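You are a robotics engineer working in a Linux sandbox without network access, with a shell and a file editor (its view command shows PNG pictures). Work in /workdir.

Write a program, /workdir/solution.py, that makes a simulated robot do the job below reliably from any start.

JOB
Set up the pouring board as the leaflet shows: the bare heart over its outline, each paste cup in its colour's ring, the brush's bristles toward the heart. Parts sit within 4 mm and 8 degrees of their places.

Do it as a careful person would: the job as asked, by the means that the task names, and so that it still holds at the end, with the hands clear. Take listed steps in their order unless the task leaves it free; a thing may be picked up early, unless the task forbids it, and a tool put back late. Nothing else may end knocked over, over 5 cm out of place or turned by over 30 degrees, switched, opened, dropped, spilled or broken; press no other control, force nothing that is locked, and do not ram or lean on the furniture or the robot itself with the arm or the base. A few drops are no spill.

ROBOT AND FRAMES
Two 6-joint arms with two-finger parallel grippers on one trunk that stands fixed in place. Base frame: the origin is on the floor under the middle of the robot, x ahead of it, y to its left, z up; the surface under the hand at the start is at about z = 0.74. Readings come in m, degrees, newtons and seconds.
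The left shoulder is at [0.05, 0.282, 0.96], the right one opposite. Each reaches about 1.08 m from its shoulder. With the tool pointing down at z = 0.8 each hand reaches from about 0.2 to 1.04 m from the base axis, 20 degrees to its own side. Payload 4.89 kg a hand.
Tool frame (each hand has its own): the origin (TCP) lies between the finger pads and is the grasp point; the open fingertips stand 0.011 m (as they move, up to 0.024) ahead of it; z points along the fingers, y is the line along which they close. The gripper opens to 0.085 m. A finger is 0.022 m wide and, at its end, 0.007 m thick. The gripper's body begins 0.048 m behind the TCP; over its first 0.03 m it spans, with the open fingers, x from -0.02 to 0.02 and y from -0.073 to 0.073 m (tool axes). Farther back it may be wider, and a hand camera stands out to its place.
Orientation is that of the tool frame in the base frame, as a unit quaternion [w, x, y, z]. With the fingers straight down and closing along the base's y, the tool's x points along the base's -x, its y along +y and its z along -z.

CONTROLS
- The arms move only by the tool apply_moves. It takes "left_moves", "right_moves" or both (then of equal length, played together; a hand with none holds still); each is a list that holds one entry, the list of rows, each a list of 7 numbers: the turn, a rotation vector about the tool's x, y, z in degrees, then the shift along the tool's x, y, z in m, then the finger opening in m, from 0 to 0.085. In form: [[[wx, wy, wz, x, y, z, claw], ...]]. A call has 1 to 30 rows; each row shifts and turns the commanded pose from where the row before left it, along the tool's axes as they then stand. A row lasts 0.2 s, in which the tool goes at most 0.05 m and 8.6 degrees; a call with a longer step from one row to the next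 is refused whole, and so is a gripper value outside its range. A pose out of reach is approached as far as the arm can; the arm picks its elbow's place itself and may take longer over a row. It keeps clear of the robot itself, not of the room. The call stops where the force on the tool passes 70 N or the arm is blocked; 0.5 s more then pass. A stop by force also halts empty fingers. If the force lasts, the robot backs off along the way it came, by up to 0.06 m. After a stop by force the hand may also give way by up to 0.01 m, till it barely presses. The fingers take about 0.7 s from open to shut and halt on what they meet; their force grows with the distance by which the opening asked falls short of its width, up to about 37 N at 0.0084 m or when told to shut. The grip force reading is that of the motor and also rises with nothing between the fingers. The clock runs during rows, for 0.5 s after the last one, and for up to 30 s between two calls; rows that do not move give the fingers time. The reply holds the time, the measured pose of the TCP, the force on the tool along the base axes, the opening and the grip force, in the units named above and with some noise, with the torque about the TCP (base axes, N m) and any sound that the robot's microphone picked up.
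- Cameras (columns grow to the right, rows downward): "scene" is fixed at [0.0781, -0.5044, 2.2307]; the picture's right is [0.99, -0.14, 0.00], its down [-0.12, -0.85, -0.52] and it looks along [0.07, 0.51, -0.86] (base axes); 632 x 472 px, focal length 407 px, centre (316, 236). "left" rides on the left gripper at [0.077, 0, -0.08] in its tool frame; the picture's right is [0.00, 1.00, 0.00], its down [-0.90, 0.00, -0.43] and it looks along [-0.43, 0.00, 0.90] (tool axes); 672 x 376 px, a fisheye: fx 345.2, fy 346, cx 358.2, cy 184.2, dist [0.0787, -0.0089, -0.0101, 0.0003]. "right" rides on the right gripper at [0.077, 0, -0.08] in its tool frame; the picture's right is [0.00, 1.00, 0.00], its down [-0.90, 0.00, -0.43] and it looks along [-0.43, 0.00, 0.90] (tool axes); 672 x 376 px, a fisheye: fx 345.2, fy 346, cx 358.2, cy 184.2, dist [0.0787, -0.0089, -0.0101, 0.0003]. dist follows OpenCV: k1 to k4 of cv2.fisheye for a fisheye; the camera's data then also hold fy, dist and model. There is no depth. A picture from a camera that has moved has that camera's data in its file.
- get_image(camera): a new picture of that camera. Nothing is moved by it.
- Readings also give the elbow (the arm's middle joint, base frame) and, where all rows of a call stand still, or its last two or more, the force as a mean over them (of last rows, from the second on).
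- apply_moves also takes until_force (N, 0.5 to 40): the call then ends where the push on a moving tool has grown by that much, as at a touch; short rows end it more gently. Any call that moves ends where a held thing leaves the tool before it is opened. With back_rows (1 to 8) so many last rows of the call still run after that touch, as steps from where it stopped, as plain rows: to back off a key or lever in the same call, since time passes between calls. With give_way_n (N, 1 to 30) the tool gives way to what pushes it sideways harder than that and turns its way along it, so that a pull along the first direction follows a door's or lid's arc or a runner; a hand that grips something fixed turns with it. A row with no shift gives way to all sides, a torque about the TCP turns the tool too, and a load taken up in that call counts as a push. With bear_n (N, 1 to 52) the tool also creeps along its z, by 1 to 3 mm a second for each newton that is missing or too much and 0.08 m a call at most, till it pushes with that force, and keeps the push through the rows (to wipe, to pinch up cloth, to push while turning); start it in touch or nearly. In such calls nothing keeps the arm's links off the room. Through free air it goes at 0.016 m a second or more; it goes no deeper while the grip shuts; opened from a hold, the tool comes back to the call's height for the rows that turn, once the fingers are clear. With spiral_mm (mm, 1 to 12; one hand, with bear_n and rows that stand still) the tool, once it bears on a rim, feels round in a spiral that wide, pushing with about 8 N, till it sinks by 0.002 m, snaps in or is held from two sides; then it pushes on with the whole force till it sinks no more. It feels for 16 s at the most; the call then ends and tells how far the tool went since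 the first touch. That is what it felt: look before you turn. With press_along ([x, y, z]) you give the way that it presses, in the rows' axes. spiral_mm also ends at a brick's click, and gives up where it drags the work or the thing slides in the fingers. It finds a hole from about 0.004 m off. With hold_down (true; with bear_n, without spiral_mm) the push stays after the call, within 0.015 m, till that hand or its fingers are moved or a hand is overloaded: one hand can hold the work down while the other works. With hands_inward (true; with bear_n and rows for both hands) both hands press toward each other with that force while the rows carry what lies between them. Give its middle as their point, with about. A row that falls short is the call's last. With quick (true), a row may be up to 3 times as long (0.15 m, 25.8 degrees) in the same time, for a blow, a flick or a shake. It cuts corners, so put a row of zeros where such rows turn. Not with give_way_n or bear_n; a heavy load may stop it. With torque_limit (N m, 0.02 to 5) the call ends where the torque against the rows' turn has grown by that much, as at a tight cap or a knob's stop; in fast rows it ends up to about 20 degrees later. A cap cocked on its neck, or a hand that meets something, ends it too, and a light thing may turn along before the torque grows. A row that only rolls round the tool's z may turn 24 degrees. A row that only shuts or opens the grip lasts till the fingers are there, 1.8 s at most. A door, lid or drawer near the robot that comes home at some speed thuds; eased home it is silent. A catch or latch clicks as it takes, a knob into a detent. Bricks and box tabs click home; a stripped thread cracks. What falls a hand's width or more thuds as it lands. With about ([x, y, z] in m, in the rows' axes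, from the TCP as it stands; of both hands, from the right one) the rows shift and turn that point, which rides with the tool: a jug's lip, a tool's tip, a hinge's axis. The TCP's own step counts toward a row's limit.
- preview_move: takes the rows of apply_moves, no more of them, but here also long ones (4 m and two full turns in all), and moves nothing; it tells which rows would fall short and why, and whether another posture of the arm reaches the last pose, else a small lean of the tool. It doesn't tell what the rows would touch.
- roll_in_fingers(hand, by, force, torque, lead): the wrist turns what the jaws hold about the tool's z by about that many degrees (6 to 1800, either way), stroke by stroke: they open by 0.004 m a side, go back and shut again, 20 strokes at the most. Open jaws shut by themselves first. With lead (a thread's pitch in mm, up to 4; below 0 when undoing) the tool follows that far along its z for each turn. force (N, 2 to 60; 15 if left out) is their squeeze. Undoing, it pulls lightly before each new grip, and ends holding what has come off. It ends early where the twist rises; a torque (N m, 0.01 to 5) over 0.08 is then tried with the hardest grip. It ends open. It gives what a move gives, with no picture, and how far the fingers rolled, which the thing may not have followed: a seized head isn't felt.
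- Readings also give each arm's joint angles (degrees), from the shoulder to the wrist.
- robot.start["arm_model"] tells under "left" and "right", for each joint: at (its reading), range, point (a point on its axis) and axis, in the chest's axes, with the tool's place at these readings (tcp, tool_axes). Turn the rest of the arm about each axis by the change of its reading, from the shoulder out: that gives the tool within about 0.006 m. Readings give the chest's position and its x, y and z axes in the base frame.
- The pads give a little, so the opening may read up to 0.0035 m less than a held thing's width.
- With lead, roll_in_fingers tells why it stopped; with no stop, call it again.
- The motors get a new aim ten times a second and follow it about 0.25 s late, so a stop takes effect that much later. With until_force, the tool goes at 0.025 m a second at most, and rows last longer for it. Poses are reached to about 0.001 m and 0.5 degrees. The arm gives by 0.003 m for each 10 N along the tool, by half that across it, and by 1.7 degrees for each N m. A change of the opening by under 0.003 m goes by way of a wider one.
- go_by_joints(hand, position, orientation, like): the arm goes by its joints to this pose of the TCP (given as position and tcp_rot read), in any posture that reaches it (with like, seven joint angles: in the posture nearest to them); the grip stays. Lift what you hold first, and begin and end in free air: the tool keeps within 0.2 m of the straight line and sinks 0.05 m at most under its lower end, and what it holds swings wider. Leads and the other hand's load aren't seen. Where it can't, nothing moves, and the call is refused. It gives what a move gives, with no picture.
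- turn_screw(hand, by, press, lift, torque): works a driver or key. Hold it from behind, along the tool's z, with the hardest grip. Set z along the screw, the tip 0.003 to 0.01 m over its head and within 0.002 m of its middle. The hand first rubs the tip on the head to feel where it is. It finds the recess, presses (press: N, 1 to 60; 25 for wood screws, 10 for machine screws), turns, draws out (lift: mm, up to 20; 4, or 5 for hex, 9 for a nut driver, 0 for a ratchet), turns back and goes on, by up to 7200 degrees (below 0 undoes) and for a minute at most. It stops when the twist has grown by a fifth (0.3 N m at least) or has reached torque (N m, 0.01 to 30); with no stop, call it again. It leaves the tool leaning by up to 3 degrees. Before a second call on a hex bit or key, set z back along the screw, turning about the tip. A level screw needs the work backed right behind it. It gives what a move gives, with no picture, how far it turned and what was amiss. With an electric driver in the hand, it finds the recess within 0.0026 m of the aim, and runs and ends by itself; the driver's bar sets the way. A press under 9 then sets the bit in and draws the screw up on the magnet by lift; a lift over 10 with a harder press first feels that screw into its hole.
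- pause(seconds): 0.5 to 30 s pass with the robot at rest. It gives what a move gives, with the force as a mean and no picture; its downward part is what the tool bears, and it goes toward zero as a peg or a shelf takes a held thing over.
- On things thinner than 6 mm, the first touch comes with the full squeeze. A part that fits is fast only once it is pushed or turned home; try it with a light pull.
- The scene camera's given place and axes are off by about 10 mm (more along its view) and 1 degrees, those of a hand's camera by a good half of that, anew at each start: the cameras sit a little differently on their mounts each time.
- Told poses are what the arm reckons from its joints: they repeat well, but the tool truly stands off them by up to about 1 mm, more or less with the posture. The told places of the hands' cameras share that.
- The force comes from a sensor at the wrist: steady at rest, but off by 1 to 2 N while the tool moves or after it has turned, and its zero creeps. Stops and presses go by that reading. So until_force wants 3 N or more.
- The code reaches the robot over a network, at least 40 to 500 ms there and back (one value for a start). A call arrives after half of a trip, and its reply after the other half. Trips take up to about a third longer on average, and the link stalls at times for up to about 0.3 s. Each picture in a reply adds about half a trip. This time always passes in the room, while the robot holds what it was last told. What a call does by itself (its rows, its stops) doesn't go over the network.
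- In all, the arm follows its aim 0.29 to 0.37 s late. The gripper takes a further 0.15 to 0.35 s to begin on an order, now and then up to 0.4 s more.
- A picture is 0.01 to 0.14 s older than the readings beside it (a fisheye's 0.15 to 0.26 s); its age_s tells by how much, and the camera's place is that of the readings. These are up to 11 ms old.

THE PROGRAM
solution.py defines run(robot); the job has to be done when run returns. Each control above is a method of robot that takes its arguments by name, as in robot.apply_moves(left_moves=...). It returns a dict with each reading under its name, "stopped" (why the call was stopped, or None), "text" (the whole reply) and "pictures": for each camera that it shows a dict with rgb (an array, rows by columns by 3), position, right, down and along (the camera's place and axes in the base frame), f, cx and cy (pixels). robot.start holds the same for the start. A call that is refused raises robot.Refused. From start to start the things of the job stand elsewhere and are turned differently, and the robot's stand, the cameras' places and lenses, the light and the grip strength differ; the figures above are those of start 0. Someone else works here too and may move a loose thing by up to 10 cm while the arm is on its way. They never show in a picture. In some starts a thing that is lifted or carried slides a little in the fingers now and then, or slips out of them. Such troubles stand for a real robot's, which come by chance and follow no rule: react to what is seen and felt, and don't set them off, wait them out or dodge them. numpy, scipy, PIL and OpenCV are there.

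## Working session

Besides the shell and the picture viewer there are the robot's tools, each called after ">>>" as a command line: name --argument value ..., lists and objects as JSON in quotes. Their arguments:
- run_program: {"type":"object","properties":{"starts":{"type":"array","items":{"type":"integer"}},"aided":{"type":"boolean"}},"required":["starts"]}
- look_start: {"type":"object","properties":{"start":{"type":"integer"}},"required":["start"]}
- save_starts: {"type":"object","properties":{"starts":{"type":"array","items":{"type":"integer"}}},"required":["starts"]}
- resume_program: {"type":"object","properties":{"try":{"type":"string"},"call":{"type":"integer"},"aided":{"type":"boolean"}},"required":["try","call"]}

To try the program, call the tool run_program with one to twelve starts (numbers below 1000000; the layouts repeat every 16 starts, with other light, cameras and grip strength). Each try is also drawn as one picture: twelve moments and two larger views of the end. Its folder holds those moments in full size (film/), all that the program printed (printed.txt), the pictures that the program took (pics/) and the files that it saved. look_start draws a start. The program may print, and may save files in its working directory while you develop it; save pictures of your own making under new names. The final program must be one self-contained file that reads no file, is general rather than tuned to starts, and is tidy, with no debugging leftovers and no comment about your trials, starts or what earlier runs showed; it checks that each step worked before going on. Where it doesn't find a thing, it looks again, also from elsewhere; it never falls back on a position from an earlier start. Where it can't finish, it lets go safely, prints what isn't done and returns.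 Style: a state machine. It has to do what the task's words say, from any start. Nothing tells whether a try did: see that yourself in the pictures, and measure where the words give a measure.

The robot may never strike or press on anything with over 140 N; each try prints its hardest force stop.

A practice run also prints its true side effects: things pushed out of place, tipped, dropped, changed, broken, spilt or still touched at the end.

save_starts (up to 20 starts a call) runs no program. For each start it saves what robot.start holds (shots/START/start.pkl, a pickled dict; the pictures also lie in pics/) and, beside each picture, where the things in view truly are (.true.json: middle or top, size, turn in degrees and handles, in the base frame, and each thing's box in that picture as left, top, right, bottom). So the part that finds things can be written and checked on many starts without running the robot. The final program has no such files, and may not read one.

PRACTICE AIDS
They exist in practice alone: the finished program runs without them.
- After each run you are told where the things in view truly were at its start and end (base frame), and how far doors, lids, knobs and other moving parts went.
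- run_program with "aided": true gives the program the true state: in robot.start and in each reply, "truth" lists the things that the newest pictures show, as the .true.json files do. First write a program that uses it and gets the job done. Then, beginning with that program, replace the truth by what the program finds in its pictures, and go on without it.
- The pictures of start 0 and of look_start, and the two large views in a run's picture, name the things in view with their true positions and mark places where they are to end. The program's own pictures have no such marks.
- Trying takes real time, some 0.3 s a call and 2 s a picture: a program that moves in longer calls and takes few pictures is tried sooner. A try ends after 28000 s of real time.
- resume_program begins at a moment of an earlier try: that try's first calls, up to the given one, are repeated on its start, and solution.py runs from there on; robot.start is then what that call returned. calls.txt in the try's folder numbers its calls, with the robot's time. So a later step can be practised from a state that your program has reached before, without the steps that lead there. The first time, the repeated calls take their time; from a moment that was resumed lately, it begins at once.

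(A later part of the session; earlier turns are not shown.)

```bash
cd /workdir; grep -h NEST runs/030*/log.txt | sort | cut -c6- | awk '{k=$1" "$2; s[k]=s[k] sprintf("(%s,%s t%s|%s,%s) ",$3,$4,$5,$8,$9)} END{for(k in s) print k": "s[k]}'; tail -12 runs/030_start149/log.txt | cut -c1-260; grep -A6 '^!! grasp' runs/030_start156/log.txt | cut -c1-220
```

```text
1.8 0.4: (-3.4,0.8 t5|-4.8,0.1) (1.2,-0.4 t0|1.3,0.1) (1.2,-0.4 t1|1.8,0.2) (1.3,0.5 t0|0.9,0.0) (1.6,0.1 t2|1.9,0.1) (1.7,-0.9 t1|1.5,0.2) (2.2,0.4 t1|1.5,-0.3) (2.5,1.2 t3|3.3,0.2) (3.1,-0.3 t3|3.4,0.5) (3.1,0.7 t4|3.7,0.3) (3.1,0.7 t4|3.6,0.6) (3.2,-0.0 t4|4.8,-0.1) (3.2,0.4 t5|4.5,0.1) (3.2,1.4 t4|3.3,0.1) (3.3,0.5 t5|4.6,0.1) (4.0,-0.2 t5|4.8,-0.3) 
0.6 1.1: (-3.4,0.8 t5|-4.9,0.1) (1.6,0.1 t2|1.6,0.2) (1.7,-0.9 t3|3.1,0.2) (2.2,0.4 t2|1.8,-0.1) (2.3,0.3 t2|3.0,-0.1) (2.3,0.3 t3|2.9,0.1) (2.3,0.5 t2|2.7,-0.3) (3.0,-0.3 t4|3.5,-1.8) (3.1,-0.3 t4|4.1,0.2) (3.1,-0.6 t5|4.3,-0.2) (3.1,0.7 t4|3.5,0.2) (3.3,0.5 t4|4.1,-0.4) (3.3,0.5 t5|4.6,-0.0) (3.5,1.0 t5|4.9,0.0) (4.1,0.7 t5|4.6,-0.6) (4.2,1.3 t5|4.3,-0.2) 
1.2 1.2: (-3.8,0.9 t5|-5.0,0.2) (0.6,1.1 t0|0.4,-0.0) (1.6,0.1 t2|2.4,0.1) (2.1,-0.6 t2|2.1,-0.5) (2.2,-0.5 t3|2.8,0.1) (2.2,-0.5 t3|3.1,-0.9) (2.7,-0.8 t4|3.7,0.3) (3.0,-0.3 t4|4.1,0.0) (3.0,-1.0 t4|4.6,-0.1) (3.2,0.4 t5|4.5,-0.3) (3.2,1.4 t3|2.2,-0.2) (3.3,0.5 t5|4.5,0.7) (4.1,0.7 t5|4.6,-0.2) (4.1,0.7 t5|4.6,-0.1) (4.1,0.7 t5|4.8,0.4) 
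1.2 0.7: (1.0,-0.4 t1|1.0,0.3) (1.2,-0.4 t1|1.7,0.1) (1.3,0.5 t0|1.0,0.1) (1.6,0.1 t2|2.2,0.1) (1.6,0.1 t2|2.1,0.2) (1.6,1.5 t1|1.4,0.0) (1.7,-0.9 t3|2.9,0.1) (1.9,0.7 t1|1.7,0.2) (2.1,-0.6 t3|3.0,-0.5) (2.2,1.4 t2|1.6,-0.2) (2.3,0.5 t4|3.3,-1.5) (3.1,-0.3 t3|3.4,-0.0) (3.1,-0.3 t4|3.8,0.5) (3.1,-0.6 t3|3.3,0.1) (3.2,-0.5 t4|3.9,-0.3) (4.1,-0.3 t5|4.4,-0.1) 
NEST 1.2 1.2 3.0 -0.3 4 3.1 0.2 4.1 0.0 0.642 0.212
  check c164 v45 t385 cpu0 err [-0.4 -0.1 -0.1] tilt 4.1/4 yaw 0.2 seat True off 2.9 B[ 0.2 -0. ] 0.95(0.91)/0.67/1.3mm/4.1
plan c164 v45 t385 cpu0 stir stick left lean 0,0 cost 0.5  from [0.58  0.084 0.754]
  approach c173 v48 t401 cpu0 err [ 0.2  3.2 -0. ] tilt 0.8/4 yaw 0.2 0.98/0.66/0.5mm/3.3 0.98/0.66/0.3mm/0.1 0.99/0.66/2.1mm/0.4
  grasp c175 v48 t406 cpu0 gap 0.002
  aim c181 v50 t420 cpu1 err [  0.9  -6.8 -36.1] tilt 8.9/4 yaw 0.1 B[ 0.3 -0.8] 0.72(0.54)/0.58/40.3mm/9.2
  aim c190 v52 t438 cpu1 err [  1.3  -1.8 -37.2] tilt 0.5/13 yaw 0.2 B[ 0.5 -0.5] 0.61(0.38)/0.69/19.5mm/0.2
  set_down c197 v52 t454 cpu0  feel False [-0.5  0.  36.1] feel False [-0.3 -0.3 -4.8]
!! check c205 v55 Trouble('the stir stick is not where it was left') B[ 0.5 -0.4] 0.63(0.27)/0.79/0.6mm/5.2 B[ 0.5 -0.4] 0.65(0.38)/0.67/0.1mm/2.5 err [ 4.3 53.4 43. ] tilt 0.0/116 yaw -179.8
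recover c206 v55 t472 cpu0 
search c328 v91 t903 cpu161 21 views 
  finish c330 v91 t918 cpu0 
!! grasp c176 v49 Trouble('the left arm stopped in row 8 (left hand): the held thing left the tool; the commanded pose is now the measured one') err [-1.9 -1.3 -0. ] tilt 1.6/0 yaw -179.5
recover c178 v49 t462 cpu0 
search c183 v51 t473 cpu1 2 views stir stick at [0.789 0.132 0.754] err [ 0.5 -0.9 -0.2] tilt 4.7/5 yaw 179.5
inspect c231 v65 t594 cpu4  B[0.2 0. ] 1.00/0.70/0.2mm/0.3 B[-0.   0.4] 0.00/0.00/0.0mm/0.0 B[0.2 0. ] 0.99(0.99)/0.85/0.4mm/0.1 B[0.2 0. ] 0.98(0.97)/0.85/0.3mm/0.0 B[-0.   0.4] 0.90/0.38/4.7mm/0.0 B[0.2 0. ] 0.97/0.08/
plan c231 v65 t594 cpu0 stir stick left lean 0,0 cost 0.5  from [0.789 0.132 0.754]
  approach c240 v68 t611 cpu0 err [-0.7 -1.  -0.1] tilt 3.5/5 yaw 179.5 1.00/0.66/0.1mm/1.2 1.00/0.80/0.1mm/0.3 0.99/0.66/1.8mm/2.2
  grasp c242 v68 t616 cpu0 gap 0.0019
```

```bash
cd /workdir; ls; wc -l src/*.py; cat src/70_job.py
```

```text
dev
pics
runs
shots
solution.py
src
start0
v
   34 src/00_head.py
   83 src/10_geometry.py
  159 src/20_arm.py
   87 src/30_view.py
  336 src/35_edges.py
  517 src/40_things.py
  192 src/45_scene.py
   75 src/55_hand.py
  150 src/60_plan.py
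  405 src/70_job.py
 2038 total


# ---------------------------------------------------------------------------------------------
# The job
# ---------------------------------------------------------------------------------------------

SURVEY_SPOTS = {"right": [(0.42, -0.22), (0.78, -0.22)],
                "left": [(0.42, 0.15), (0.76, 0.15), (0.76, 0.48), (0.42, 0.48)]}
SEARCH_SPOTS = list(product((0.7, 0.48, 0.92), (-0.15, 0.15, 0.42)))
SWINGS = np.array([0, 60, -60]) * DEG
TALLEST = TABLE_Z + 0.115
SQUEEZE = 0.009
MOST_TRIES, MOST_AIMS, MOST_TROUBLES = 9, 6, 25


class State(Enum):
    SURVEY = auto()
    CALIBRATE = auto()
    SEARCH = auto()
    PLAN = auto()
    APPROACH = auto()
    GRASP = auto()
    CARRY = auto()
    AIM = auto()
    SET_DOWN = auto()
    CHECK = auto()
    INSPECT = auto()
    RECOVER = auto()
    FINISH = auto()
    END = auto()


class Job:
    """The state machine.  Each state is the method of its name, which returns the next state."""

    def __init__(self, robot):
        self.robot = robot
        self.hands = [Hand(robot, "right"), Hand(robot, "left")]
        self.scene = Scene()
        self.views = []
        self.move, self.last_seen = None, None
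        self.holding, self.dropped = False, False
        self.tries, self.aims, self.troubles = Counter(), 0, 0

    def run(self):
        state = State.SURVEY
        while state is not State.END:
            try:
                state = getattr(self, state.name.lower())()
            except (Trouble, self.robot.Refused) as trouble:
                print(f"{state.name}: {trouble}")
                self.troubles += 1
                if state is State.FINISH:
                    state = State.END
                else:
                    hopeless = self.troubles > MOST_TROUBLES or not self.scene.mapped
                    state = State.FINISH if hopeless else State.RECOVER
        undone = [part.name for part in self.scene.parts if part.seat is None]
        print("Not done: " + ", ".join(undone) if undone else "The pouring board is set up.")

    # States ----------------------------------------------------------------------------------

    def survey(self):
        """Look over the table from above and find the board and the leaflet."""
        scene = self.scene
        for heading, lean in np.array([(0, -8), (0, 10), (20, 16)]) * DEG:
            for hand in self.hands:
                for x, y in SURVEY_SPOTS[hand.side]:
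                    hand.go(pointing((x, y, 1.08), heading, lean))
                    self.views.append(hand.look())
                hand.go(hand.home)
            for thing, view in product((scene.board, scene.leaflet), self.views[::-1]):
                if thing.pose is None:
                    scene.locate(thing, [view], 0.5)
            if scene.board.pose is not None and scene.leaflet.pose is not None:
                return State.CALIBRATE
        raise Trouble("the board and the leaflet are not both to be seen")

    def calibrate(self):
        """Learn how each camera sits from views all round the board."""
        scene = self.scene
        for distance in (0.29, 0.25, 0.33):
            views = [self.look_at(hand, scene.board.outline(), distance, swing * DEG)
                     for hand in self.hands for swing in (-100, -50, 0, 50, 100)]
            self.views += filter(None, views)
            if calibrate(self.views, scene.board, [hand.mount for hand in self.hands]) > 0.7:
                scene.locate(scene.leaflet, self.views)
                return State.SEARCH
        raise Trouble("the views of the board do not agree")

    def search(self):
        """Find what is missing, from ever more places; the likeliest place comes first."""
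        scene = self.scene
        found = State.INSPECT if self.dropped else State.PLAN
        if scene.complete(self.views):
            return found
        likely = self.last_seen if scene.mapped else scene.holder.pose if scene.missing()[0] in scene.tools else None
        near = [] if likely is None else [(likely[:2, 3], swing) for swing in SWINGS]
        for places in (near, [(spot, swing) for swing in (0, 70 * DEG) for spot in SEARCH_SPOTS]):
            for spot, swing in places:
                views = self.look_over((*spot, TABLE_Z + 0.05), 0.28, [swing])
                self.views += views
                if views and scene.complete(self.views):
                    return found
            if scene.mapped and all(self.find_fallen(thing) for thing in scene.missing()):
                return found
        print("Not found: " + ", ".join(thing.name for thing in scene.missing()))
        return State.FINISH

    def plan(self):
        """Choose the next move in the leaflet's order: a direct one, one to a stop, or one that makes room."""
        choices = self.scene.next_choices()
        if not choices:
            return State.INSPECT
        hopeful = [(part, seat) for part, seat in choices if self.tries[part] < MOST_TRIES]
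        moves = chain((self.first_move(part, part.pose, seat, stops) for stops in range(3) for part, seat in hopeful),
                      (self.clearing_move(part, seat) for part, seat in hopeful))
        self.move = move = next(filter(None, moves), None)
        if move is None:
            print(f"No way is left to move the {choices[0][0].name}.")
            return State.FINISH
        self.tries[move.part] += 1
        move.part.tried += [move.take.grasp, move.leave.grasp]
        return State.APPROACH

    def approach(self):
        """Come to the part in stages, looking at each whether it is still where it was."""
        hand, part, take = self.move.hand, self.move.part, self.move.take
        self.park(self.other(hand))
        hand.grip(take.approach[0][1])
        self.travel(hand, take.hover)
        solids, change = self.scene.solids(part), np.eye(4)
        for stage, (pose, _) in enumerate(take.approach):
            if stage and hand.feel(change @ pose):
                raise Trouble(f"the fingers met something on the way to the {part.name}")
            sight = track([hand.look()], part, part.pose, 0.004 if stage else 0.012, solids=solids)
            if stage == 0 and sight.sure:
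                change, part.pose = part.gripped(sight.pose) @ inverse(part.gripped(part.pose)), sight.pose
                hand.go(change @ pose, 0.4)
            elif not part.stays(sight, part.pose) and (stage == 0 or sight.seen > 0.3):
                raise Trouble(f"the {part.name} is not where it was")
        take.tilting = [(change @ pose, gap) for pose, gap in take.tilting]
        return State.GRASP

    def grasp(self):
        hand, part, grip, take = self.move.hand, self.move.part, self.move.grip, self.move.take
        if grip.grazing:
            hand.grip(grip.width + 0.006)
            hand.feel(raised(hand.pose, -2 * GRAZE), 0.001)
        hand.grip(max(grip.width - SQUEEZE, 0))
        if not hand.holds(take.tilting[0][1] if take.tilting else grip.width):
            raise Trouble(f"the fingers did not shut on the {part.name}")
        self.holding, self.aims, part.seat = True, 0, None
        if take.tilting:
            hand.follow([pose for pose, _ in spread(take.tilting, 0.006)[1:]])
        hand.go(raised(hand.pose, part.lift), 0.4)
        return State.CARRY

    def carry(self):
        hand, part = self.move.hand, self.move.part
        self.check_hold()
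        self.travel(hand, raised(self.move.leave.grasp, part.lift), 0.8)
        self.check_hold()
        part.pose = hand.pose @ inverse(self.move.grip.pose)
        return State.AIM

    def aim(self):
        """See how the part lies in the fingers and where its seat is, and aim anew from that."""
        move, scene = self.move, self.scene
        hand, part, other = move.hand, move.part, self.other(move.hand)
        self.aims += 1
        views = [] if part is scene.heart else [hand.look()]
        if part.flat:
            views += filter(None, [self.look_at(other, part.outline(), 0.28, face=part.face(), alone=False)])
            self.park(other)
        if views:
            board = scene.board_in(views)
            sight = track_held(views, part, part.pose, hand.pose)
            if sight.unanimous(0.2):
                part.pose = sight.pose
                move.grip.pose = inverse(part.pose) @ hand.pose
            if move.seat is not None:
                move.target = board @ move.seat
        if self.aims > MOST_AIMS or not self.choose_leave(move.target):
            raise Trouble(f"the {part.name} cannot be set down as it is held")
        settled = close(hand.pose, raised(move.leave.grasp, part.lift), 0.012, 5 * DEG)
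        return State.SET_DOWN if settled else State.CARRY

    def set_down(self):
        """Lower the part till it is felt to sit, and only then let go."""
        hand, part, leave = self.move.hand, self.move.part, self.move.leave
        over, under = raised(leave.grasp, part.lift), raised(leave.grasp, 0 if leave.tilting else -0.004)
        socketed = part.socket > 0.005 and (self.move.seat is not None or part in self.scene.tools)

        def perched():
            return hand.pose[2, 3] - leave.grasp[2, 3] > (max(0.005, 0.45 * part.socket) if socketed else 0.009)

        hand.go(over, 0.4)
        if not hand.feel(raised(leave.grasp, part.socket + 0.008)):
            hand.feel(under, 0.002)
        self.check_hold()
        if perched() and socketed:
            hand.seek_hole(part.spiral)
            hand.feel(raised(hand.pose, under[2, 3] - hand.pose[2, 3]), 0.002)
            self.check_hold()
        if perched():
            hand.go(raised(hand.pose, over[2, 3] - hand.pose[2, 3]), 0.3)
            return State.CARRY
        if leave.tilting:
            hand.follow([pose for pose, _ in spread(leave.tilting[::-1], 0.004)[1:]])
        if part.nestle is not None:
            hand.go(self.move.target @ part.nestle @ inverse(self.move.target) @ hand.pose, 0.04)
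        hand.grip(leave.approach[-1][1])
        self.holding, part.pose = False, self.move.target
        for pose, _ in leave.approach[-2::-1]:
            hand.go(pose, 0.4)
        return State.CHECK

    def check(self):
        """See where the part has come to rest."""
        hand, part = self.move.hand, self.move.part
        if not self.examine(hand, part, self.move.seat, [] if part is self.scene.heart else [hand.look()]):
            raise Trouble(f"the {part.name} is not where it was left")
        self.move = None
        return State.PLAN

    def inspect(self):
        """Look over the board after a fall and at the end; what has left its place is moved again."""
        scene, self.dropped = self.scene, False
        covered = [] if scene.heart.seat is None else scene.risers
        views = list(filter(None, [self.look_at(hand, scene.board.outline(), 0.32) for hand in self.hands]))
        for part in [part for part in scene.parts if part.seat is not None and part not in covered]:
            place = part.pose[:3, 3]
            views.sort(key=lambda view: view.slant(place))
            if not self.examine(self.nearer_first(place)[0], part, part.seat, views):
                print(f"INSPECT: the {part.name} is not to be seen in its place")
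                self.tries[part] += 1
                self.lose(part)
                return State.SEARCH if self.tries[part] <= MOST_TRIES else State.FINISH
        return State.PLAN if scene.next_choices() else State.FINISH

    def recover(self):
        """After trouble, put a part that is still held down elsewhere, or else back off and look for it."""
        move = self.move
        if move is None:
            return State.SEARCH
        if self.holding and move.hand.holds(move.grip.width):
            move.seat, self.aims = None, 0
            return State.CARRY if any(map(self.choose_leave, self.scene.stops(move.part))) else State.FINISH
        if self.holding:
            move.part.pose, self.dropped = move.hand.pose @ inverse(move.grip.pose), True
        self.move = None
        self.lose(move.part)
        self.let_go(move)
        return State.SEARCH

    def finish(self):
        """Put down whatever is still held and bring both hands clear."""
        if self.holding:
            self.move.hand.feel(raised(self.move.hand.pose, -0.25), 0.01)
            self.let_go(self.move)
        for hand in self.hands:
            self.park(hand)
        return State.END

    # Steps that the states share --------------------------------------------------------------

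    def other(self, hand):
        return self.hands[hand is self.hands[0]]

    def nearer_first(self, place):
        return sorted(self.hands, key=lambda hand: abs(hand.shoulder[1] - place[1]))

    def obstacles(self, hand):
        load = [self.move.part] if self.holding and hand is self.move.hand else []
        return [*self.scene.obstacles(*load), self.other(hand).body()]

    def way_to(self, hand, end, gap=TRAVEL_GAP):
        laden = self.holding and hand is self.move.hand
        balls = laden_balls(self.move.part, self.move.grip) if laden else gripper_balls(hand.opening)
        floor = TALLEST if self.scene.missing() else TABLE_Z
        return route(hand, hand.pose, end, balls, self.obstacles(hand), floor, gap)

    def travel(self, hand, end, pace=1.0):
        legs = self.way_to(hand, end) or self.way_to(hand, end, TRAVEL_GAP / 2)
        if legs is None:
            raise Trouble(f"the {hand.side} arm has no clear way")
        for pose, long_way in legs:
            if long_way or not close(hand.pose, pose, 0.002, DEG):
                hand.go(pose, pace, long_way)

    def park(self, hand):
        if not close(hand.pose, hand.home, 0.02, 5 * DEG):
            self.travel(hand, hand.home)

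    def look_at(self, hand, points, distance, swing=0.0, face=None, alone=True):
        """A view of the points from that hand, or None where it can get to no good place for it."""
        if alone:
            self.park(self.other(hand))
        unknown = [slab(TALLEST)] if self.scene.missing() else []
        for pose in vantages(hand, points, distance, swing, face, self.obstacles(hand), unknown)[:8]:
            if self.way_to(hand, pose):
                with suppress(OutOfReach):
                    self.travel(hand, pose)
                    hand.grip(OPEN)
                    return hand.look(self.other(hand).body())
        return None

    def look_over(self, place, distance, swings):
        """Views of a place on the table, one for each swing, from the nearer hand if it can."""
        around = circle(0, 0, 0.3 * distance, 8)[0] + place
        near, far = self.nearer_first(place)
        views = [self.look_at(near, around, distance, swing) or self.look_at(far, around, distance, swing)
                 for swing in swings]
        return list(filter(None, views))

    def examine(self, hand, part, seat, views):
        """Judge a part by the views, then by closer ones while doubt is left; return whether it was seen.

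        One of the views can bear out that a flat part still sits, but is not enough to show that it does.
        """
        singles = [] if part.flat and part.seat is None else [[view] for view in views]
        partner = views[:1] if part.flat else []
        closer = (self.look_at(hand, part.outline(), 0.24, swing, part.face()) for swing in SWINGS[:2])
        found = False
        for chosen in chain(singles, ([*partner, view] for view in closer if view)):
            found |= self.scene.judge(part, chosen, seat)
            if found and (seat is None or part.seat is not None):
                break
        return found

    def find_fallen(self, thing):
        """Look closely at what might be the thing after a fall; return whether it is found."""
        for guess in self.scene.leads(thing, self.views, self.last_seen)[:3] if thing.tumbles else []:
            views = self.look_over((guess @ thing.middle)[:3, 3], 0.25, SWINGS)
            if len(views) > 1:
                self.scene.confirm(thing, views, guess)
            if thing.pose is not None:
                return True
        return False

    def first_move(self, part, source, seat, stops):
        """The first of the moves that bring a part from source to its seat with so many stops, or None.

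        A fallen part may first have to be laid down anew, and a round one is stood up before it is seated.
        """
        scene = self.scene
        if stops:
            targets = [stop for stop in scene.stops(part) if part.lies(stop) == (stops > 1) <= part.lies(source)]
        else:
            targets = [] if isinstance(part, Round) and part.lies(source) else [scene.board.pose @ seat]
        for target in targets:
            move = best_move(self.hands, part, source, target, scene.obstacles(part))
            if move and (not stops or any(self.first_move(part, target, seat, fewer) for fewer in range(stops))):
                move.seat = None if stops else seat
                return move
        return None

    def clearing_move(self, part, seat):
        """A move that takes another waiting part out of this one's way, or None."""
        def frees(other, pose):
            was, other.pose = other.pose, pose
            way = any(self.first_move(part, part.pose, seat, stops) for stops in range(2))
            other.pose = was
            return way

        scene = self.scene
        others = [other for other in scene.parts if isinstance(other, Round) and other.seat is None
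                  and other is not part and self.tries[other] < MOST_TRIES]
        for other in sorted(others, key=lambda other: apart(other.pose, part.pose)):
            for stop in scene.stops(other) if frees(other, None) else []:
                if not other.lies(stop) and frees(other, stop):
                    if move := best_move(self.hands, other, other.pose, stop, scene.obstacles(other)):
                        return move
        return None

    def check_hold(self):
        if not self.move.hand.holds(self.move.grip.width):
            raise Trouble(f"the {self.move.part.name} has slipped out of the fingers")

    def choose_leave(self, target):
        """Choose how to leave the held part at the target; return whether there is a way."""
        move, hand = self.move, self.move.hand
        leaves = rate_stances(hand, move.part, target, move.grip, False, self.obstacles(hand))
        for leave in sorted(leaves, key=lambda leave: leave.cost + 8 * abs(leave.joints - hand.joints).sum())[:4]:
            if self.way_to(hand, raised(leave.grasp, move.part.lift)):
                move.leave, move.target = leave, target
                return True
        return False

    def let_go(self, move):
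        """Open the fingers and draw them back along their own axis, as far as the arm can."""
        hand = move.hand
        hand.grip(max(hand.opening, move.leave.approach[-1][1]))
        self.holding = False
        back = between(hand.pose, hand.pose @ shift(z=-0.05), 0.008)
        hand.play(back[np.cumprod(solve_arm(hand.side, back)[1]) > 0])

    def lose(self, part):
        self.last_seen, self.views = part.pose, []
        self.scene.forget(part)


def run(robot):
    Job(robot).run()
```

```bash
cd /workdir; cat src/55_hand.py; cat dev/nest.py
```

```text
# ---------------------------------------------------------------------------------------------
# A hand
# ---------------------------------------------------------------------------------------------

CAMERA, CAMERA_TILT = np.array([0.077, 0, -0.08]), 25.5 * DEG


class Hand:
    """An arm with its gripper and camera.  mount is how the camera sits off its told place."""

    def __init__(self, robot, side):
        self.robot, self.side = robot, side
        sign = 1 if side == "left" else -1
        self.shoulder = SHOULDER * [1, sign, 1]
        self.home = pointing((0.42, 0.52 * sign, 1.08))
        self.mount, self.opening = np.zeros(6), OPEN
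        self.read(robot.start)

    def read(self, reply):
        scalar, *vector = reply[f"{self.side}_tcp_rot"]
        self.pose = shift(*reply[f"{self.side}_position"])
        self.pose[:3, :3] = Rotation.from_quat([*vector, scalar]).as_matrix()
        self.joints = np.delete(reply[f"{self.side}_joint angles"], 2) * DEG
        self.gap = reply[f"{self.side}_finger_gap"]

    def look(self, *screens):
        return View(self.robot.get_image(camera=self.side)["pictures"][self.side], self, screens)

    def body(self):
        return Balls(bulk(self, self.pose[None], gripper_balls(self.gap))[2][0])

    def holds(self, width):
        """Whether the shut fingers have halted on something of about that width."""
        return max(self.opening + 0.001, width - 0.006) < self.gap < width + 0.005

    def play(self, poses, **options):
        """Go through the poses, row by row; return why the call stopped early, or None."""
        for first in range(0, len(poses), 30):
            chunk, rows = poses[first:first + 30], []
            for start, end in zip([self.pose, *chunk], chunk):
                change = inverse(start) @ end
                rows.append([float(value) for value in (*rotvec(change) / DEG, *change[:3, 3], self.opening)])
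            reply = self.robot.apply_moves(**{f"{self.side}_moves": [rows]}, **options)
            self.read(reply)
            if reply["stopped"]:
                return reply["stopped"]
        return None

    def follow(self, poses):
        """Go through the poses and make sure of having arrived."""
        stopped = self.play([*poses, poses[-1]])
        if stopped:
            raise Trouble(f"the {self.side} arm {stopped}")
        if not close(self.pose, poses[-1], 0.006, 3 * DEG):
            raise OutOfReach(f"the {self.side} arm fell short")

    def go(self, end, pace=1.0, long_way=False):
        """Move along a straight line, starting and ending softly."""
        for stop in between(self.pose, end, 0.8 * pace, 140 * DEG * pace, long_way):
            self.follow(between(self.pose, stop, 0.03 * pace, 5.3 * DEG * pace, eased=True))

    def feel(self, end, step=0.004):
        """Move slowly along a straight line till the tool meets something; return whether it did."""
        return bool(self.play(between(self.pose, end, step), until_force=3))

    def seek_hole(self, width):
        """Feel round for the hole under what the hand holds, and push it in."""
        self.play([self.pose] * 2, bear_n=6, spiral_mm=1000 * width, press_along=(-UP @ self.pose[:3, :3]).tolist())

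    def grip(self, opening):
        if abs(opening - self.opening) > 0.002:
            self.opening = float(np.clip(opening, 0, OPEN))
            self.play([self.pose] * 2)
_NEST=[(1.2,1.2),(1.2,0.7),(0.6,1.1),(1.8,0.4)];_n=[0]
MOST_TRIES=99
_plan0,_check0=Job.plan,Job.check
def _plan(self):
    for p in self.scene.parts[:-1]: p.seat=np.eye(4)
    st=self.scene.parts[-1];st.seat=None;st.tried=[]
    if _n[0]>=12: return State.FINISH
    a,t=_NEST[(_n[0]+int(self.scene.board.pose[0,3]*1000))%len(_NEST)];_n[0]+=1;st.nestle=shift(a/1000,0,0.0007)@turn(y=t*DEG);st.which=(a,t)
    return _plan0(self)
def _check(self):
    r=_check0(self);st=self.scene.parts[-1];G=inverse(self.scene.board.pose@st.seats[0])
    t=[t for t in self.robot.truth if 'stir' in t['name']];b=[t for t in self.robot.truth if t['name']=='pouring board']
    if t and b: _log('NEST',*st.which,*(transform(inverse(level(*b[0]['centre'],yaw_of(self.scene.board.pose))@st.seats[0]),t[0]['centre'])[:2]*1000).round(1),t[0]['tilt'],*(transform(G@st.pose,(0,0,0.057))[:2]*1000).round(1),*((G@st.pose)[:2,2]/DEG).round(1),*b[0]['centre'][:2])
    return r
Job.plan,Job.check=_plan,_check
```

```bash
cd /workdir; grep -n "^class \|^def " src/40_things.py src/35_edges.py; sed -n '/^class Tool/,/^class Board/p' src/40_things.py | head -220
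```

```text
src/40_things.py:16:class Thing:
src/40_things.py:52:def heart_outline(count=120):
src/40_things.py:65:class Board(Thing):
src/40_things.py:98:class Holder(Thing):
src/40_things.py:115:class Rest(Thing):
src/40_things.py:126:class Leaflet(Thing):
src/40_things.py:160:class Grip:
src/40_things.py:171:def grazing_grip(frame, lean, width):
src/40_things.py:179:class Stance:
src/40_things.py:195:class Part(Thing):
src/40_things.py:262:class Round(Part):
src/40_things.py:310:class Riser(Round):
src/40_things.py:327:class PasteCup(Round):
src/40_things.py:349:class Dropper(Round):
src/40_things.py:364:class Brush(Part):
src/40_things.py:398:class Stick(Part):
src/40_things.py:450:class Heart(Part):
src/35_edges.py:26:def circle(x, y, radius, count=36):
src/35_edges.py:33:def rectangle(low, high, step=0.005):
src/35_edges.py:41:def stadium(length, width):
src/35_edges.py:50:def edge_points(points, tangents, outward, eye, contrast):
src/35_edges.py:56:def wire(outline, height, width, eye, contrast):
src/35_edges.py:64:def silhouette(outline, heights, eye, contrast, flare=0.0, band=False):
src/35_edges.py:84:def shaft(pieces, eye, count=12):
src/35_edges.py:90:def moved_edges(pose, edges):
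src/35_edges.py:94:def edges_in(view, thing, pose):
src/35_edges.py:98:def response(steps, contrasts):
src/35_edges.py:105:def sweep(views, thing, guess, frame, spans, grain=3.5, solids=()):
src/35_edges.py:135:class Marks:
src/35_edges.py:152:def measure(view, thing, pose, window, solids=()):
src/35_edges.py:179:def adjust(errors, weights, spreads, softness, values):
src/35_edges.py:191:class Sight:
src/35_edges.py:209:def fit(views, thing, guess, frame, spreads, solids=()):
src/35_edges.py:229:def track(views, thing, guess, reach=0.012, swing=6 * DEG, solids=()):
src/35_edges.py:236:def track_held(views, part, guess, tool):
src/35_edges.py:248:def spots(views, contrast, heights, radius):
src/35_edges.py:274:def stands_out(view, place, contrast, solids):
src/35_edges.py:281:def discover(views, thing, resting, solids=()):
src/35_edges.py:296:def rummage(views, part, place, solids, *hints):
src/35_edges.py:310:def calibrate(views, board, mounts):
```

```bash
cd /workdir; cat src/35_edges.py
```

```text
# ---------------------------------------------------------------------------------------------
# Edges: a thing is found where the edges that it should show are in the picture
#
# An edge point is a row of place (3), outward direction (3) and contrast (5).  A contrast weighs
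# the step in the three colour channels from outside to inside, or else a step of any kind, so that a
# clear edge gives about 1; its last number is the point's weight.
# ---------------------------------------------------------------------------------------------

DARK = (-4.0, 0, 0, 0, 1)
SILVER = (-4.0, -2.0, -1.5, 0, 1)
RED = (0, -1.5, 4.0, 0, 1)
GOLD = (0, 4.0, -4.0, 0, 1)
WOOD = (0, 7.0, 0, 0, 1)
BLUE = (0, -3.0, 0, 0, 1)
DEEP_BLUE = (-2.0, -2.0, 0, 0, 1)
BROWN = (-2.0, 2.0, 2.0, 0, 1)
TAN = (0, 8.0, 0, 3.0, 1)
PALE_BLUE = (0, -10.0, -7.0, 2.5, 1)
PLAIN = (0, 0, 0, 6.0, 1)
CLEAR = (0, 0, 0, 8.0, 0.6)
FAINT = (0, 0, 0, 10.0, 0.3)


def circle(x, y, radius, count=36):
    """An outline: points in the plane z = 0, in order, and their outward normals."""
    angles = np.arange(count) * 2 * np.pi / count
    normals = np.c_[np.cos(angles), np.sin(angles), np.zeros(count)]
    return (x, y, 0) + radius * normals, normals


def rectangle(low, high, step=0.005):
    corners = np.array([(*low, 0), (high[0], low[1], 0), (*high, 0), (low[0], high[1], 0)], float)
    sides = [np.linspace(a, b, int(np.linalg.norm(b - a) / step) + 3)
             for a, b in zip(corners, np.roll(corners, -1, 0))]
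    normals = [np.tile(np.cross(unit(side[-1] - side[0]), UP), (len(side), 1)) for side in sides]
    return np.vstack(sides), np.vstack(normals)


def stadium(length, width):
    """A strip with round ends along y, from y = 0; the ends have many points, so that they count."""
    radius, angles = width / 2, (np.arange(14) + 0.5) * np.pi / 14
    along = np.linspace(radius, length - radius, 18)
    normals = np.vstack([np.tile((1.0, 0, 0), (len(along), 1)), np.c_[np.cos(angles), np.sin(angles), 0 * angles]])
    half = np.outer(np.r_[along, np.full(len(angles), along[-1])], (0, 1, 0)) + radius * normals
    return np.vstack([half, (0, length, 0) - half]), np.vstack([normals, -normals])


def edge_points(points, tangents, outward, eye, contrast):
    across = unit(np.cross(tangents, points - eye))
    across *= np.where((across * outward).sum(1, keepdims=True) < 0, -1, 1)
    return np.hstack([points, across, np.tile(contrast, (len(points), 1))])


def wire(outline, height, width, eye, contrast):
    """Both edges of a thin round line that runs along an outline at some height."""
    points, tangents = outline[0] + height * UP, np.cross(UP, outline[1])
    across = unit(np.cross(tangents, points - eye))
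    return np.vstack([edge_points(points + side * width / 2 * across, tangents, side * across, eye, contrast)
                      for side in (-1, 1)])


def silhouette(outline, heights, eye, contrast, flare=0.0, band=False):
    """The edges of an outline drawn upward, wider by flare on top; a band has no end faces."""
    foot, normals = outline[0] + heights[0] * UP, outline[1]
    rise = heights[1] - heights[0]
    top = foot + flare * normals + rise * UP
    facing = ((eye - foot) * (normals - flare / max(rise, 1e-6) * UP)).sum(1)
    front, tangents = facing > 0, np.cross(UP, normals)
    edges = []
    for points, sign in ((foot, -1), (top, 1)):
        shown = front != (not band and sign * (eye[2] - points[0, 2]) > 0)
        edges.append(edge_points(points, tangents, (not band) * normals + sign * UP, eye, contrast)[shown])
    count = int(rise / 0.006)
    for k in np.flatnonzero(front != np.roll(front, 1)) if count else ():
        outward = normals[k] + normals[k - 1]
        k = k if abs(facing[k]) < abs(facing[k - 1]) else k - 1
        points = foot[k] + (np.arange(count)[:, None] + 0.5) / count * (top[k] - foot[k])
        edges.append(edge_points(points, top[k] - foot[k], outward, eye, contrast))
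    return np.vstack(edges)


def shaft(pieces, eye, count=12):
    """The edges of round pieces along the z axis, each given by its heights, radii and contrast."""
    return np.vstack([silhouette(circle(0, 0, radii[0], count), heights, eye, contrast, radii[1] - radii[0], True)
                      for heights, radii, contrast in pieces])


def moved_edges(pose, edges):
    return np.hstack([transform(pose, edges[:, :3]), edges[:, 3:6] @ pose[:3, :3].T, edges[:, 6:]])


def edges_in(view, thing, pose):
    return moved_edges(pose, thing.edges(transform(inverse(pose), view.eye)))


def response(steps, contrasts):
    """How well colour steps (edge x any x channel) match the edges' contrasts."""
    coloured = (steps * contrasts[:, None, :3]).sum(-1)
    plain = contrasts[:, None, 3] * np.linalg.norm(steps * (1, 0.7, 0.7), axis=-1)
    return np.where(plain > 0, np.maximum(coloured, plain), coloured)


def sweep(views, thing, guess, frame, spans, grain=3.5, solids=()):
    """The (score, pose) that matches best on a grid of shifts and turns in the frame's axes."""
    step = grain * max(np.linalg.norm(guess[:3, 3] - view.eye) / view.focal[0] for view in views)
    steps = [step] * 3 + [min(step / thing.size, 12 * DEG)] * 3
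    axes = [np.arange(-int(span / size), int(span / size) + 1) * size for span, size in zip(spans, steps)]
    shifts = np.array(list(product(*axes[:3]))) @ frame[:3, :3].T

    def matches(view, pose):
        edges = edges_in(view, thing, pose)
        edges = edges[::1 + len(edges) // 130]
        weights = edges[:, 10] * view.unhidden(edges[:, :3], solids)
        inside, outside = (view.project((edges[:, :3] + side * edges[:, 3:6])[:, None] + shifts)
                           for side in (-0.8 * step, 0.8 * step))
        match = response(view.sample(view.channels, inside) - view.sample(view.channels, outside), edges[:, 6:])
        match = np.where(view.shows(inside) & view.shows(outside), np.tanh(match), 0.15)
        return weights @ match / (weights.sum() + 1)

    best = (-np.inf, guess)
    for angles in product(*axes[3:]):
        pose = frame @ turn(*angles) @ inverse(frame) @ guess
        scores = np.mean([matches(view, pose) for view in views], axis=0)
        scores -= 0.02 * (np.linalg.norm(shifts, axis=1) / max(*spans[:3], step)
                          + np.linalg.norm(angles) / max(*spans[3:], DEG))
        k = scores.argmax()
        if scores[k] > best[0]:
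            best = (scores[k], shift(*shifts[k]) @ pose)
    return best


@dataclass
class Marks:
    """Edge points of a thing, in its frame, and where a view shows them."""
    view: View
    points: np.ndarray
    pixels: np.ndarray
    normals: np.ndarray
    weights: np.ndarray
    expected: float
    whole: float

    def errors(self, pose):
        return ((self.view.project(transform(pose, self.points)) - self.pixels) * self.normals).sum(1)

    def agreeing(self, pose):
        return self.weights @ np.exp(-(self.errors(pose) / 1.8) ** 4)


def measure(view, thing, pose, window, solids=()):
    """Look across each edge of the thing for its step in colour, up to window pixels away.

    From close by, several pixels count as one, as no thing is true to its shape that finely.
    """
    edges = edges_in(view, thing, pose)
    pixels = view.project(edges[:, :3])
    zoom = np.maximum(1, thing.near / np.linalg.norm(edges[:, :3] - view.eye, axis=1, keepdims=True))
    normals = zoom * unit(view.project(edges[:, :3] + 1e-4 * edges[:, 3:6]) - pixels)
    offsets = np.arange(-window - 2, window + 2.1, 0.5)
    line = pixels[:, None] + offsets[:, None] * normals[:, None]
    visible = view.shows(line).all(1) & ~view.burnt_out(line) & view.unhidden(edges[:, :3], solids)
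    along = normals[:, None, ::-1] * (1, -1)
    profile = sum(view.sample(view.channels, line + k * along) for k in (-1, 0, 1)) / 3
    match = response((profile[:, :-6] + profile[:, 1:-5] - profile[:, 5:-1] - profile[:, 6:]) / 2, edges[:, 6:])
    offsets = offsets[3:-3]
    peaks = (match[:, 1:-1] >= match[:, :-2]) & (match[:, 1:-1] > match[:, 2:])
    worth = np.tanh(match[:, 1:-1] / 1.5) * (1 - 0.4 * (offsets[1:-1] / window) ** 2) * peaks
    rows, best = np.arange(len(edges)), worth.argmax(1) + 1
    before, peak, after = (match[rows, best + k] for k in (-1, 0, 1))
    offset = offsets[best] + 0.25 * (after - before) / np.maximum(2 * peak - before - after, 1e-6)
    found = visible & peaks[rows, best - 1] & (peak > 0.25)
    return Marks(view, transform(inverse(pose), edges[found, :3]), (pixels + offset[:, None] * normals)[found],
                 (normals / zoom ** 2)[found], (edges[:, 10] * np.minimum(peak / 0.6, 1))[found],
                 edges[visible, 10].sum(), edges[:, 10].sum())


def adjust(errors, weights, spreads, softness, values):
    """Change the values, held near zero by their spreads, till most pixel errors vanish."""
    spreads, free = np.asarray(spreads, float), np.flatnonzero(spreads)
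    for _ in range(5):
        now = errors(values)
        slopes = np.array([errors(values + 1e-5 * (np.arange(len(values)) == k)) - now for k in free]) / 1e-5
        pull = slopes * weights / (1 + (now / softness) ** 2)
        hold = spreads[free] ** -2.0
        values[free] -= np.linalg.solve(pull @ slopes.T + np.diag(hold), pull @ now + hold * values[free])


@dataclass
class Sight:
    """A fitted pose with the share of its edges that is seen.

    support is the share of the seen edges that agree with the pose, and least that share in the worst view.
    """
    pose: np.ndarray
    seen: float
    support: float
    least: float

    @property
    def sure(self):
        return self.seen > 0.3 and self.support > 0.55

    def unanimous(self, seen=0.3):
        return self.seen > seen and self.support > 0.55 and self.least > 0.4


def fit(views, thing, guess, frame, spreads, solids=()):
    """Move the thing from the guess, along and about the frame's axes, till its edges match."""
    def placed(values):
        return frame @ nudge(values) @ inverse(frame) @ guess

    def errors(values):
        return np.concatenate([mark.errors(placed(values)) for mark in marks])

    change = np.zeros(6)
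    for window in (5, 3):
        marks = [measure(view, thing, placed(change), window, solids) for view in views]
        weights = np.concatenate([mark.weights for mark in marks])
        adjust(errors, weights, spreads, window / 3, change)
    agreeing, expected, whole = np.array([(mark.agreeing(placed(change)), mark.expected + 1e-6, mark.whole)
                                          for mark in marks]).T
    support = agreeing.sum() / expected.sum()
    return Sight(placed(change), expected.sum() / whole.sum(), support,
                 (agreeing / expected)[expected > 0.15 * whole].min(initial=support))


def track(views, thing, guess, reach=0.012, swing=6 * DEG, solids=()):
    """Find a thing that rests on its support near the guess."""
    spans, spreads = thing.slack(guess, reach, swing)
    pose = sweep(views, thing, guess, shift(*guess[:3, 3]), spans)[1]
    return fit(views, thing, pose, shift(*pose[:3, 3]), spreads, solids)


def track_held(views, part, guess, tool):
    """Find a part between the fingers, which shade it; it may have slid down along their pads."""
    across = tool[:3, 1]
    ahead = unit(np.cross(across, UP - 0.02 * tool[:3, 2]))
    pads = shift(*tool[:3, 3])
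    pads[:3, :3] = np.c_[ahead, across, np.cross(ahead, across)]
    spans, spreads = part.play
    shade = [box(tool, (-0.013, -0.006, -0.02), (0.013, 0.006, 0.03))]
    poses = [sweep(views, part, raised(guess, -slide), pads, spans, solids=shade)[1] for slide in part.slides]
    return max((fit(views, part, pose, pads, spreads, shade) for pose in poses), key=lambda sight: sight.support)


def spots(views, contrast, heights, radius):
    """The places where the views together most show a spot of that contrast and radius."""
    step = min(radius / 3, 0.008)
    xs, ys = np.arange(0.15, 1.3, step), np.arange(-0.7, 0.8, step)

    def layer(height):
        places = np.stack(np.broadcast_arrays(xs[:, None], ys, height), -1)
        total, shown = np.zeros((2, *places.shape[:2]), np.float32)
        for view in views:
            pixels = view.project(places)
            weight = view.shows(pixels) * np.clip(2 - np.linalg.norm(places - view.eye, axis=-1) / 0.35, 0, 1)
            steps = view.sample(view.channels, pixels) - (1, 0, 0)
            total += weight * np.clip(response(steps, np.array([contrast])), -1, 2)
            shown += weight
        image, shown = total / (shown + 0.05), np.minimum(shown, 1)
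        inner, outer = (cv2.GaussianBlur(image * shown, (0, 0), sigma) / (cv2.GaussianBlur(shown, (0, 0), sigma) + 0.02)
                        for sigma in (0.6 * radius / step, 1.3 * radius / step))
        return (inner - outer) * shown

    layers = np.array([layer(height) for height in heights])
    strength = layers.max(0)
    rows, columns = np.nonzero((strength >= cv2.dilate(strength, np.ones((5, 5)))) & (strength > 0.05))
    places = np.c_[xs[rows], ys[columns], np.take(heights, layers.argmax(0)[rows, columns])]
    return places[np.argsort(-strength[rows, columns])]


def stands_out(view, place, contrast, solids):
    """Whether the view shows that contrast at a place, with none of the solids behind it to account for it."""
    step = view.sample(view.channels, view.project(place[None, None])) - (1, 0, 0)
    beyond = place + 0.08 * unit(place - view.eye)
    return response(step, np.array([contrast])).item() > 0.8 and view.sees(beyond, solids)


def discover(views, thing, resting, solids=()):
    """Sights of a thing anywhere on the table; resting is its pose but for place and heading."""
    point, radius, contrast = thing.mark
    point = transform(resting, point)
    places = [place for place in spots(views, (*contrast[:3], 0), [point[2]], radius) if room(place, solids) > 0.008]
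    for place in places[:thing.lookalikes]:
        clear = [view for view in views if view.sees(place, solids)]
        for view in sorted(clear, key=lambda view: view.slant(place))[:3]:
            spans = (thing.stray * radius, thing.stray * radius, 0, 0, 0, thing.turns(resting))
            score, pose = sweep([view], thing, shift(*place - point) @ resting, shift(*place), spans, thing.grain)
            if score > 0.25 and (sight := track([view], thing, pose, 0.006, 4 * DEG, solids)).sure:
                yield sight
                break


def rummage(views, part, place, solids, *hints):
    """The best sight of a fallen part near a place; it may lie in any way on the table, the board or a ring."""
    span, guesses, sights = 0.008 + part.girth, [], []
    for tumble in part.tumbles:
        pose = shift(*place) @ tumble @ inverse(part.middle)
        pose = raised(pose, TABLE_Z + 0.016 - transform(pose, part.balls()[:, :3])[:, 2].min())
        guesses.append(sweep(views, part, pose, shift(*place), (span, span, 0.013, 0, 0, part.turns(pose)), 4))
    for pose in [pose for _, pose in sorted(guesses, key=lambda guess: -guess[0])[:2]] + list(hints):
        frame = level(*(pose @ part.middle)[:3, 3], yaw_of(pose))
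        pose = sweep(views, part, pose, frame, (0.004, 0.004, 0.004, *part.wobble), 2)[1]
        sights.append(fit(views, part, pose, frame, (0.005, 0.005, 0.005, *part.wobble), solids))
    return max(sights, key=lambda sight: sight.support)


def calibrate(views, board, mounts):
    """Fit the board's pose and the cameras' mounts together; return how well the views then agree."""
    start = board.pose

    def afloat(view):
        """The board as one view has it, free of the table."""
        pose = sweep([view], board, board.pose, board.pose, (0.025, 0.025, 0.015, 0, 0, 4 * DEG))[1]
        return fit([view], board, pose, pose, (0.01, 0.01, 0.01, 0.03, 0.03, 0.1))

    def errors(values):
        board.pose = start @ level(values[0], values[1], 0, values[2])
        for mount, value in zip(mounts, values[3:].reshape(-1, 6)):
            mount[:] = value
        return np.concatenate([mark.errors(board.pose) for mark in marks])

    spreads = [0.02, 0.02, 0.1] + ([0.005] * 3 + [0.01] * 3) * len(mounts)
    change = np.concatenate([np.zeros(3), *mounts])
    sights = [afloat(view) for view in views]
    poses = [sight.pose if sight.support > 0.4 else None for sight in sights]
    for window, softness in ((3, 15), (6, 3), (3, 1), (2, 0.7)):
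        marks = [measure(view, board, pose, window) for view, pose in zip(views, poses) if pose is not None]
        if not marks:
            return 0.0
        adjust(errors, np.concatenate([mark.weights for mark in marks]), spreads, softness, change)
        agreeing = abs(errors(change)) < 2
        poses = [board.pose] * len(views)
    return np.concatenate([mark.weights for mark in marks]) @ agreeing / sum(mark.expected for mark in marks)
```

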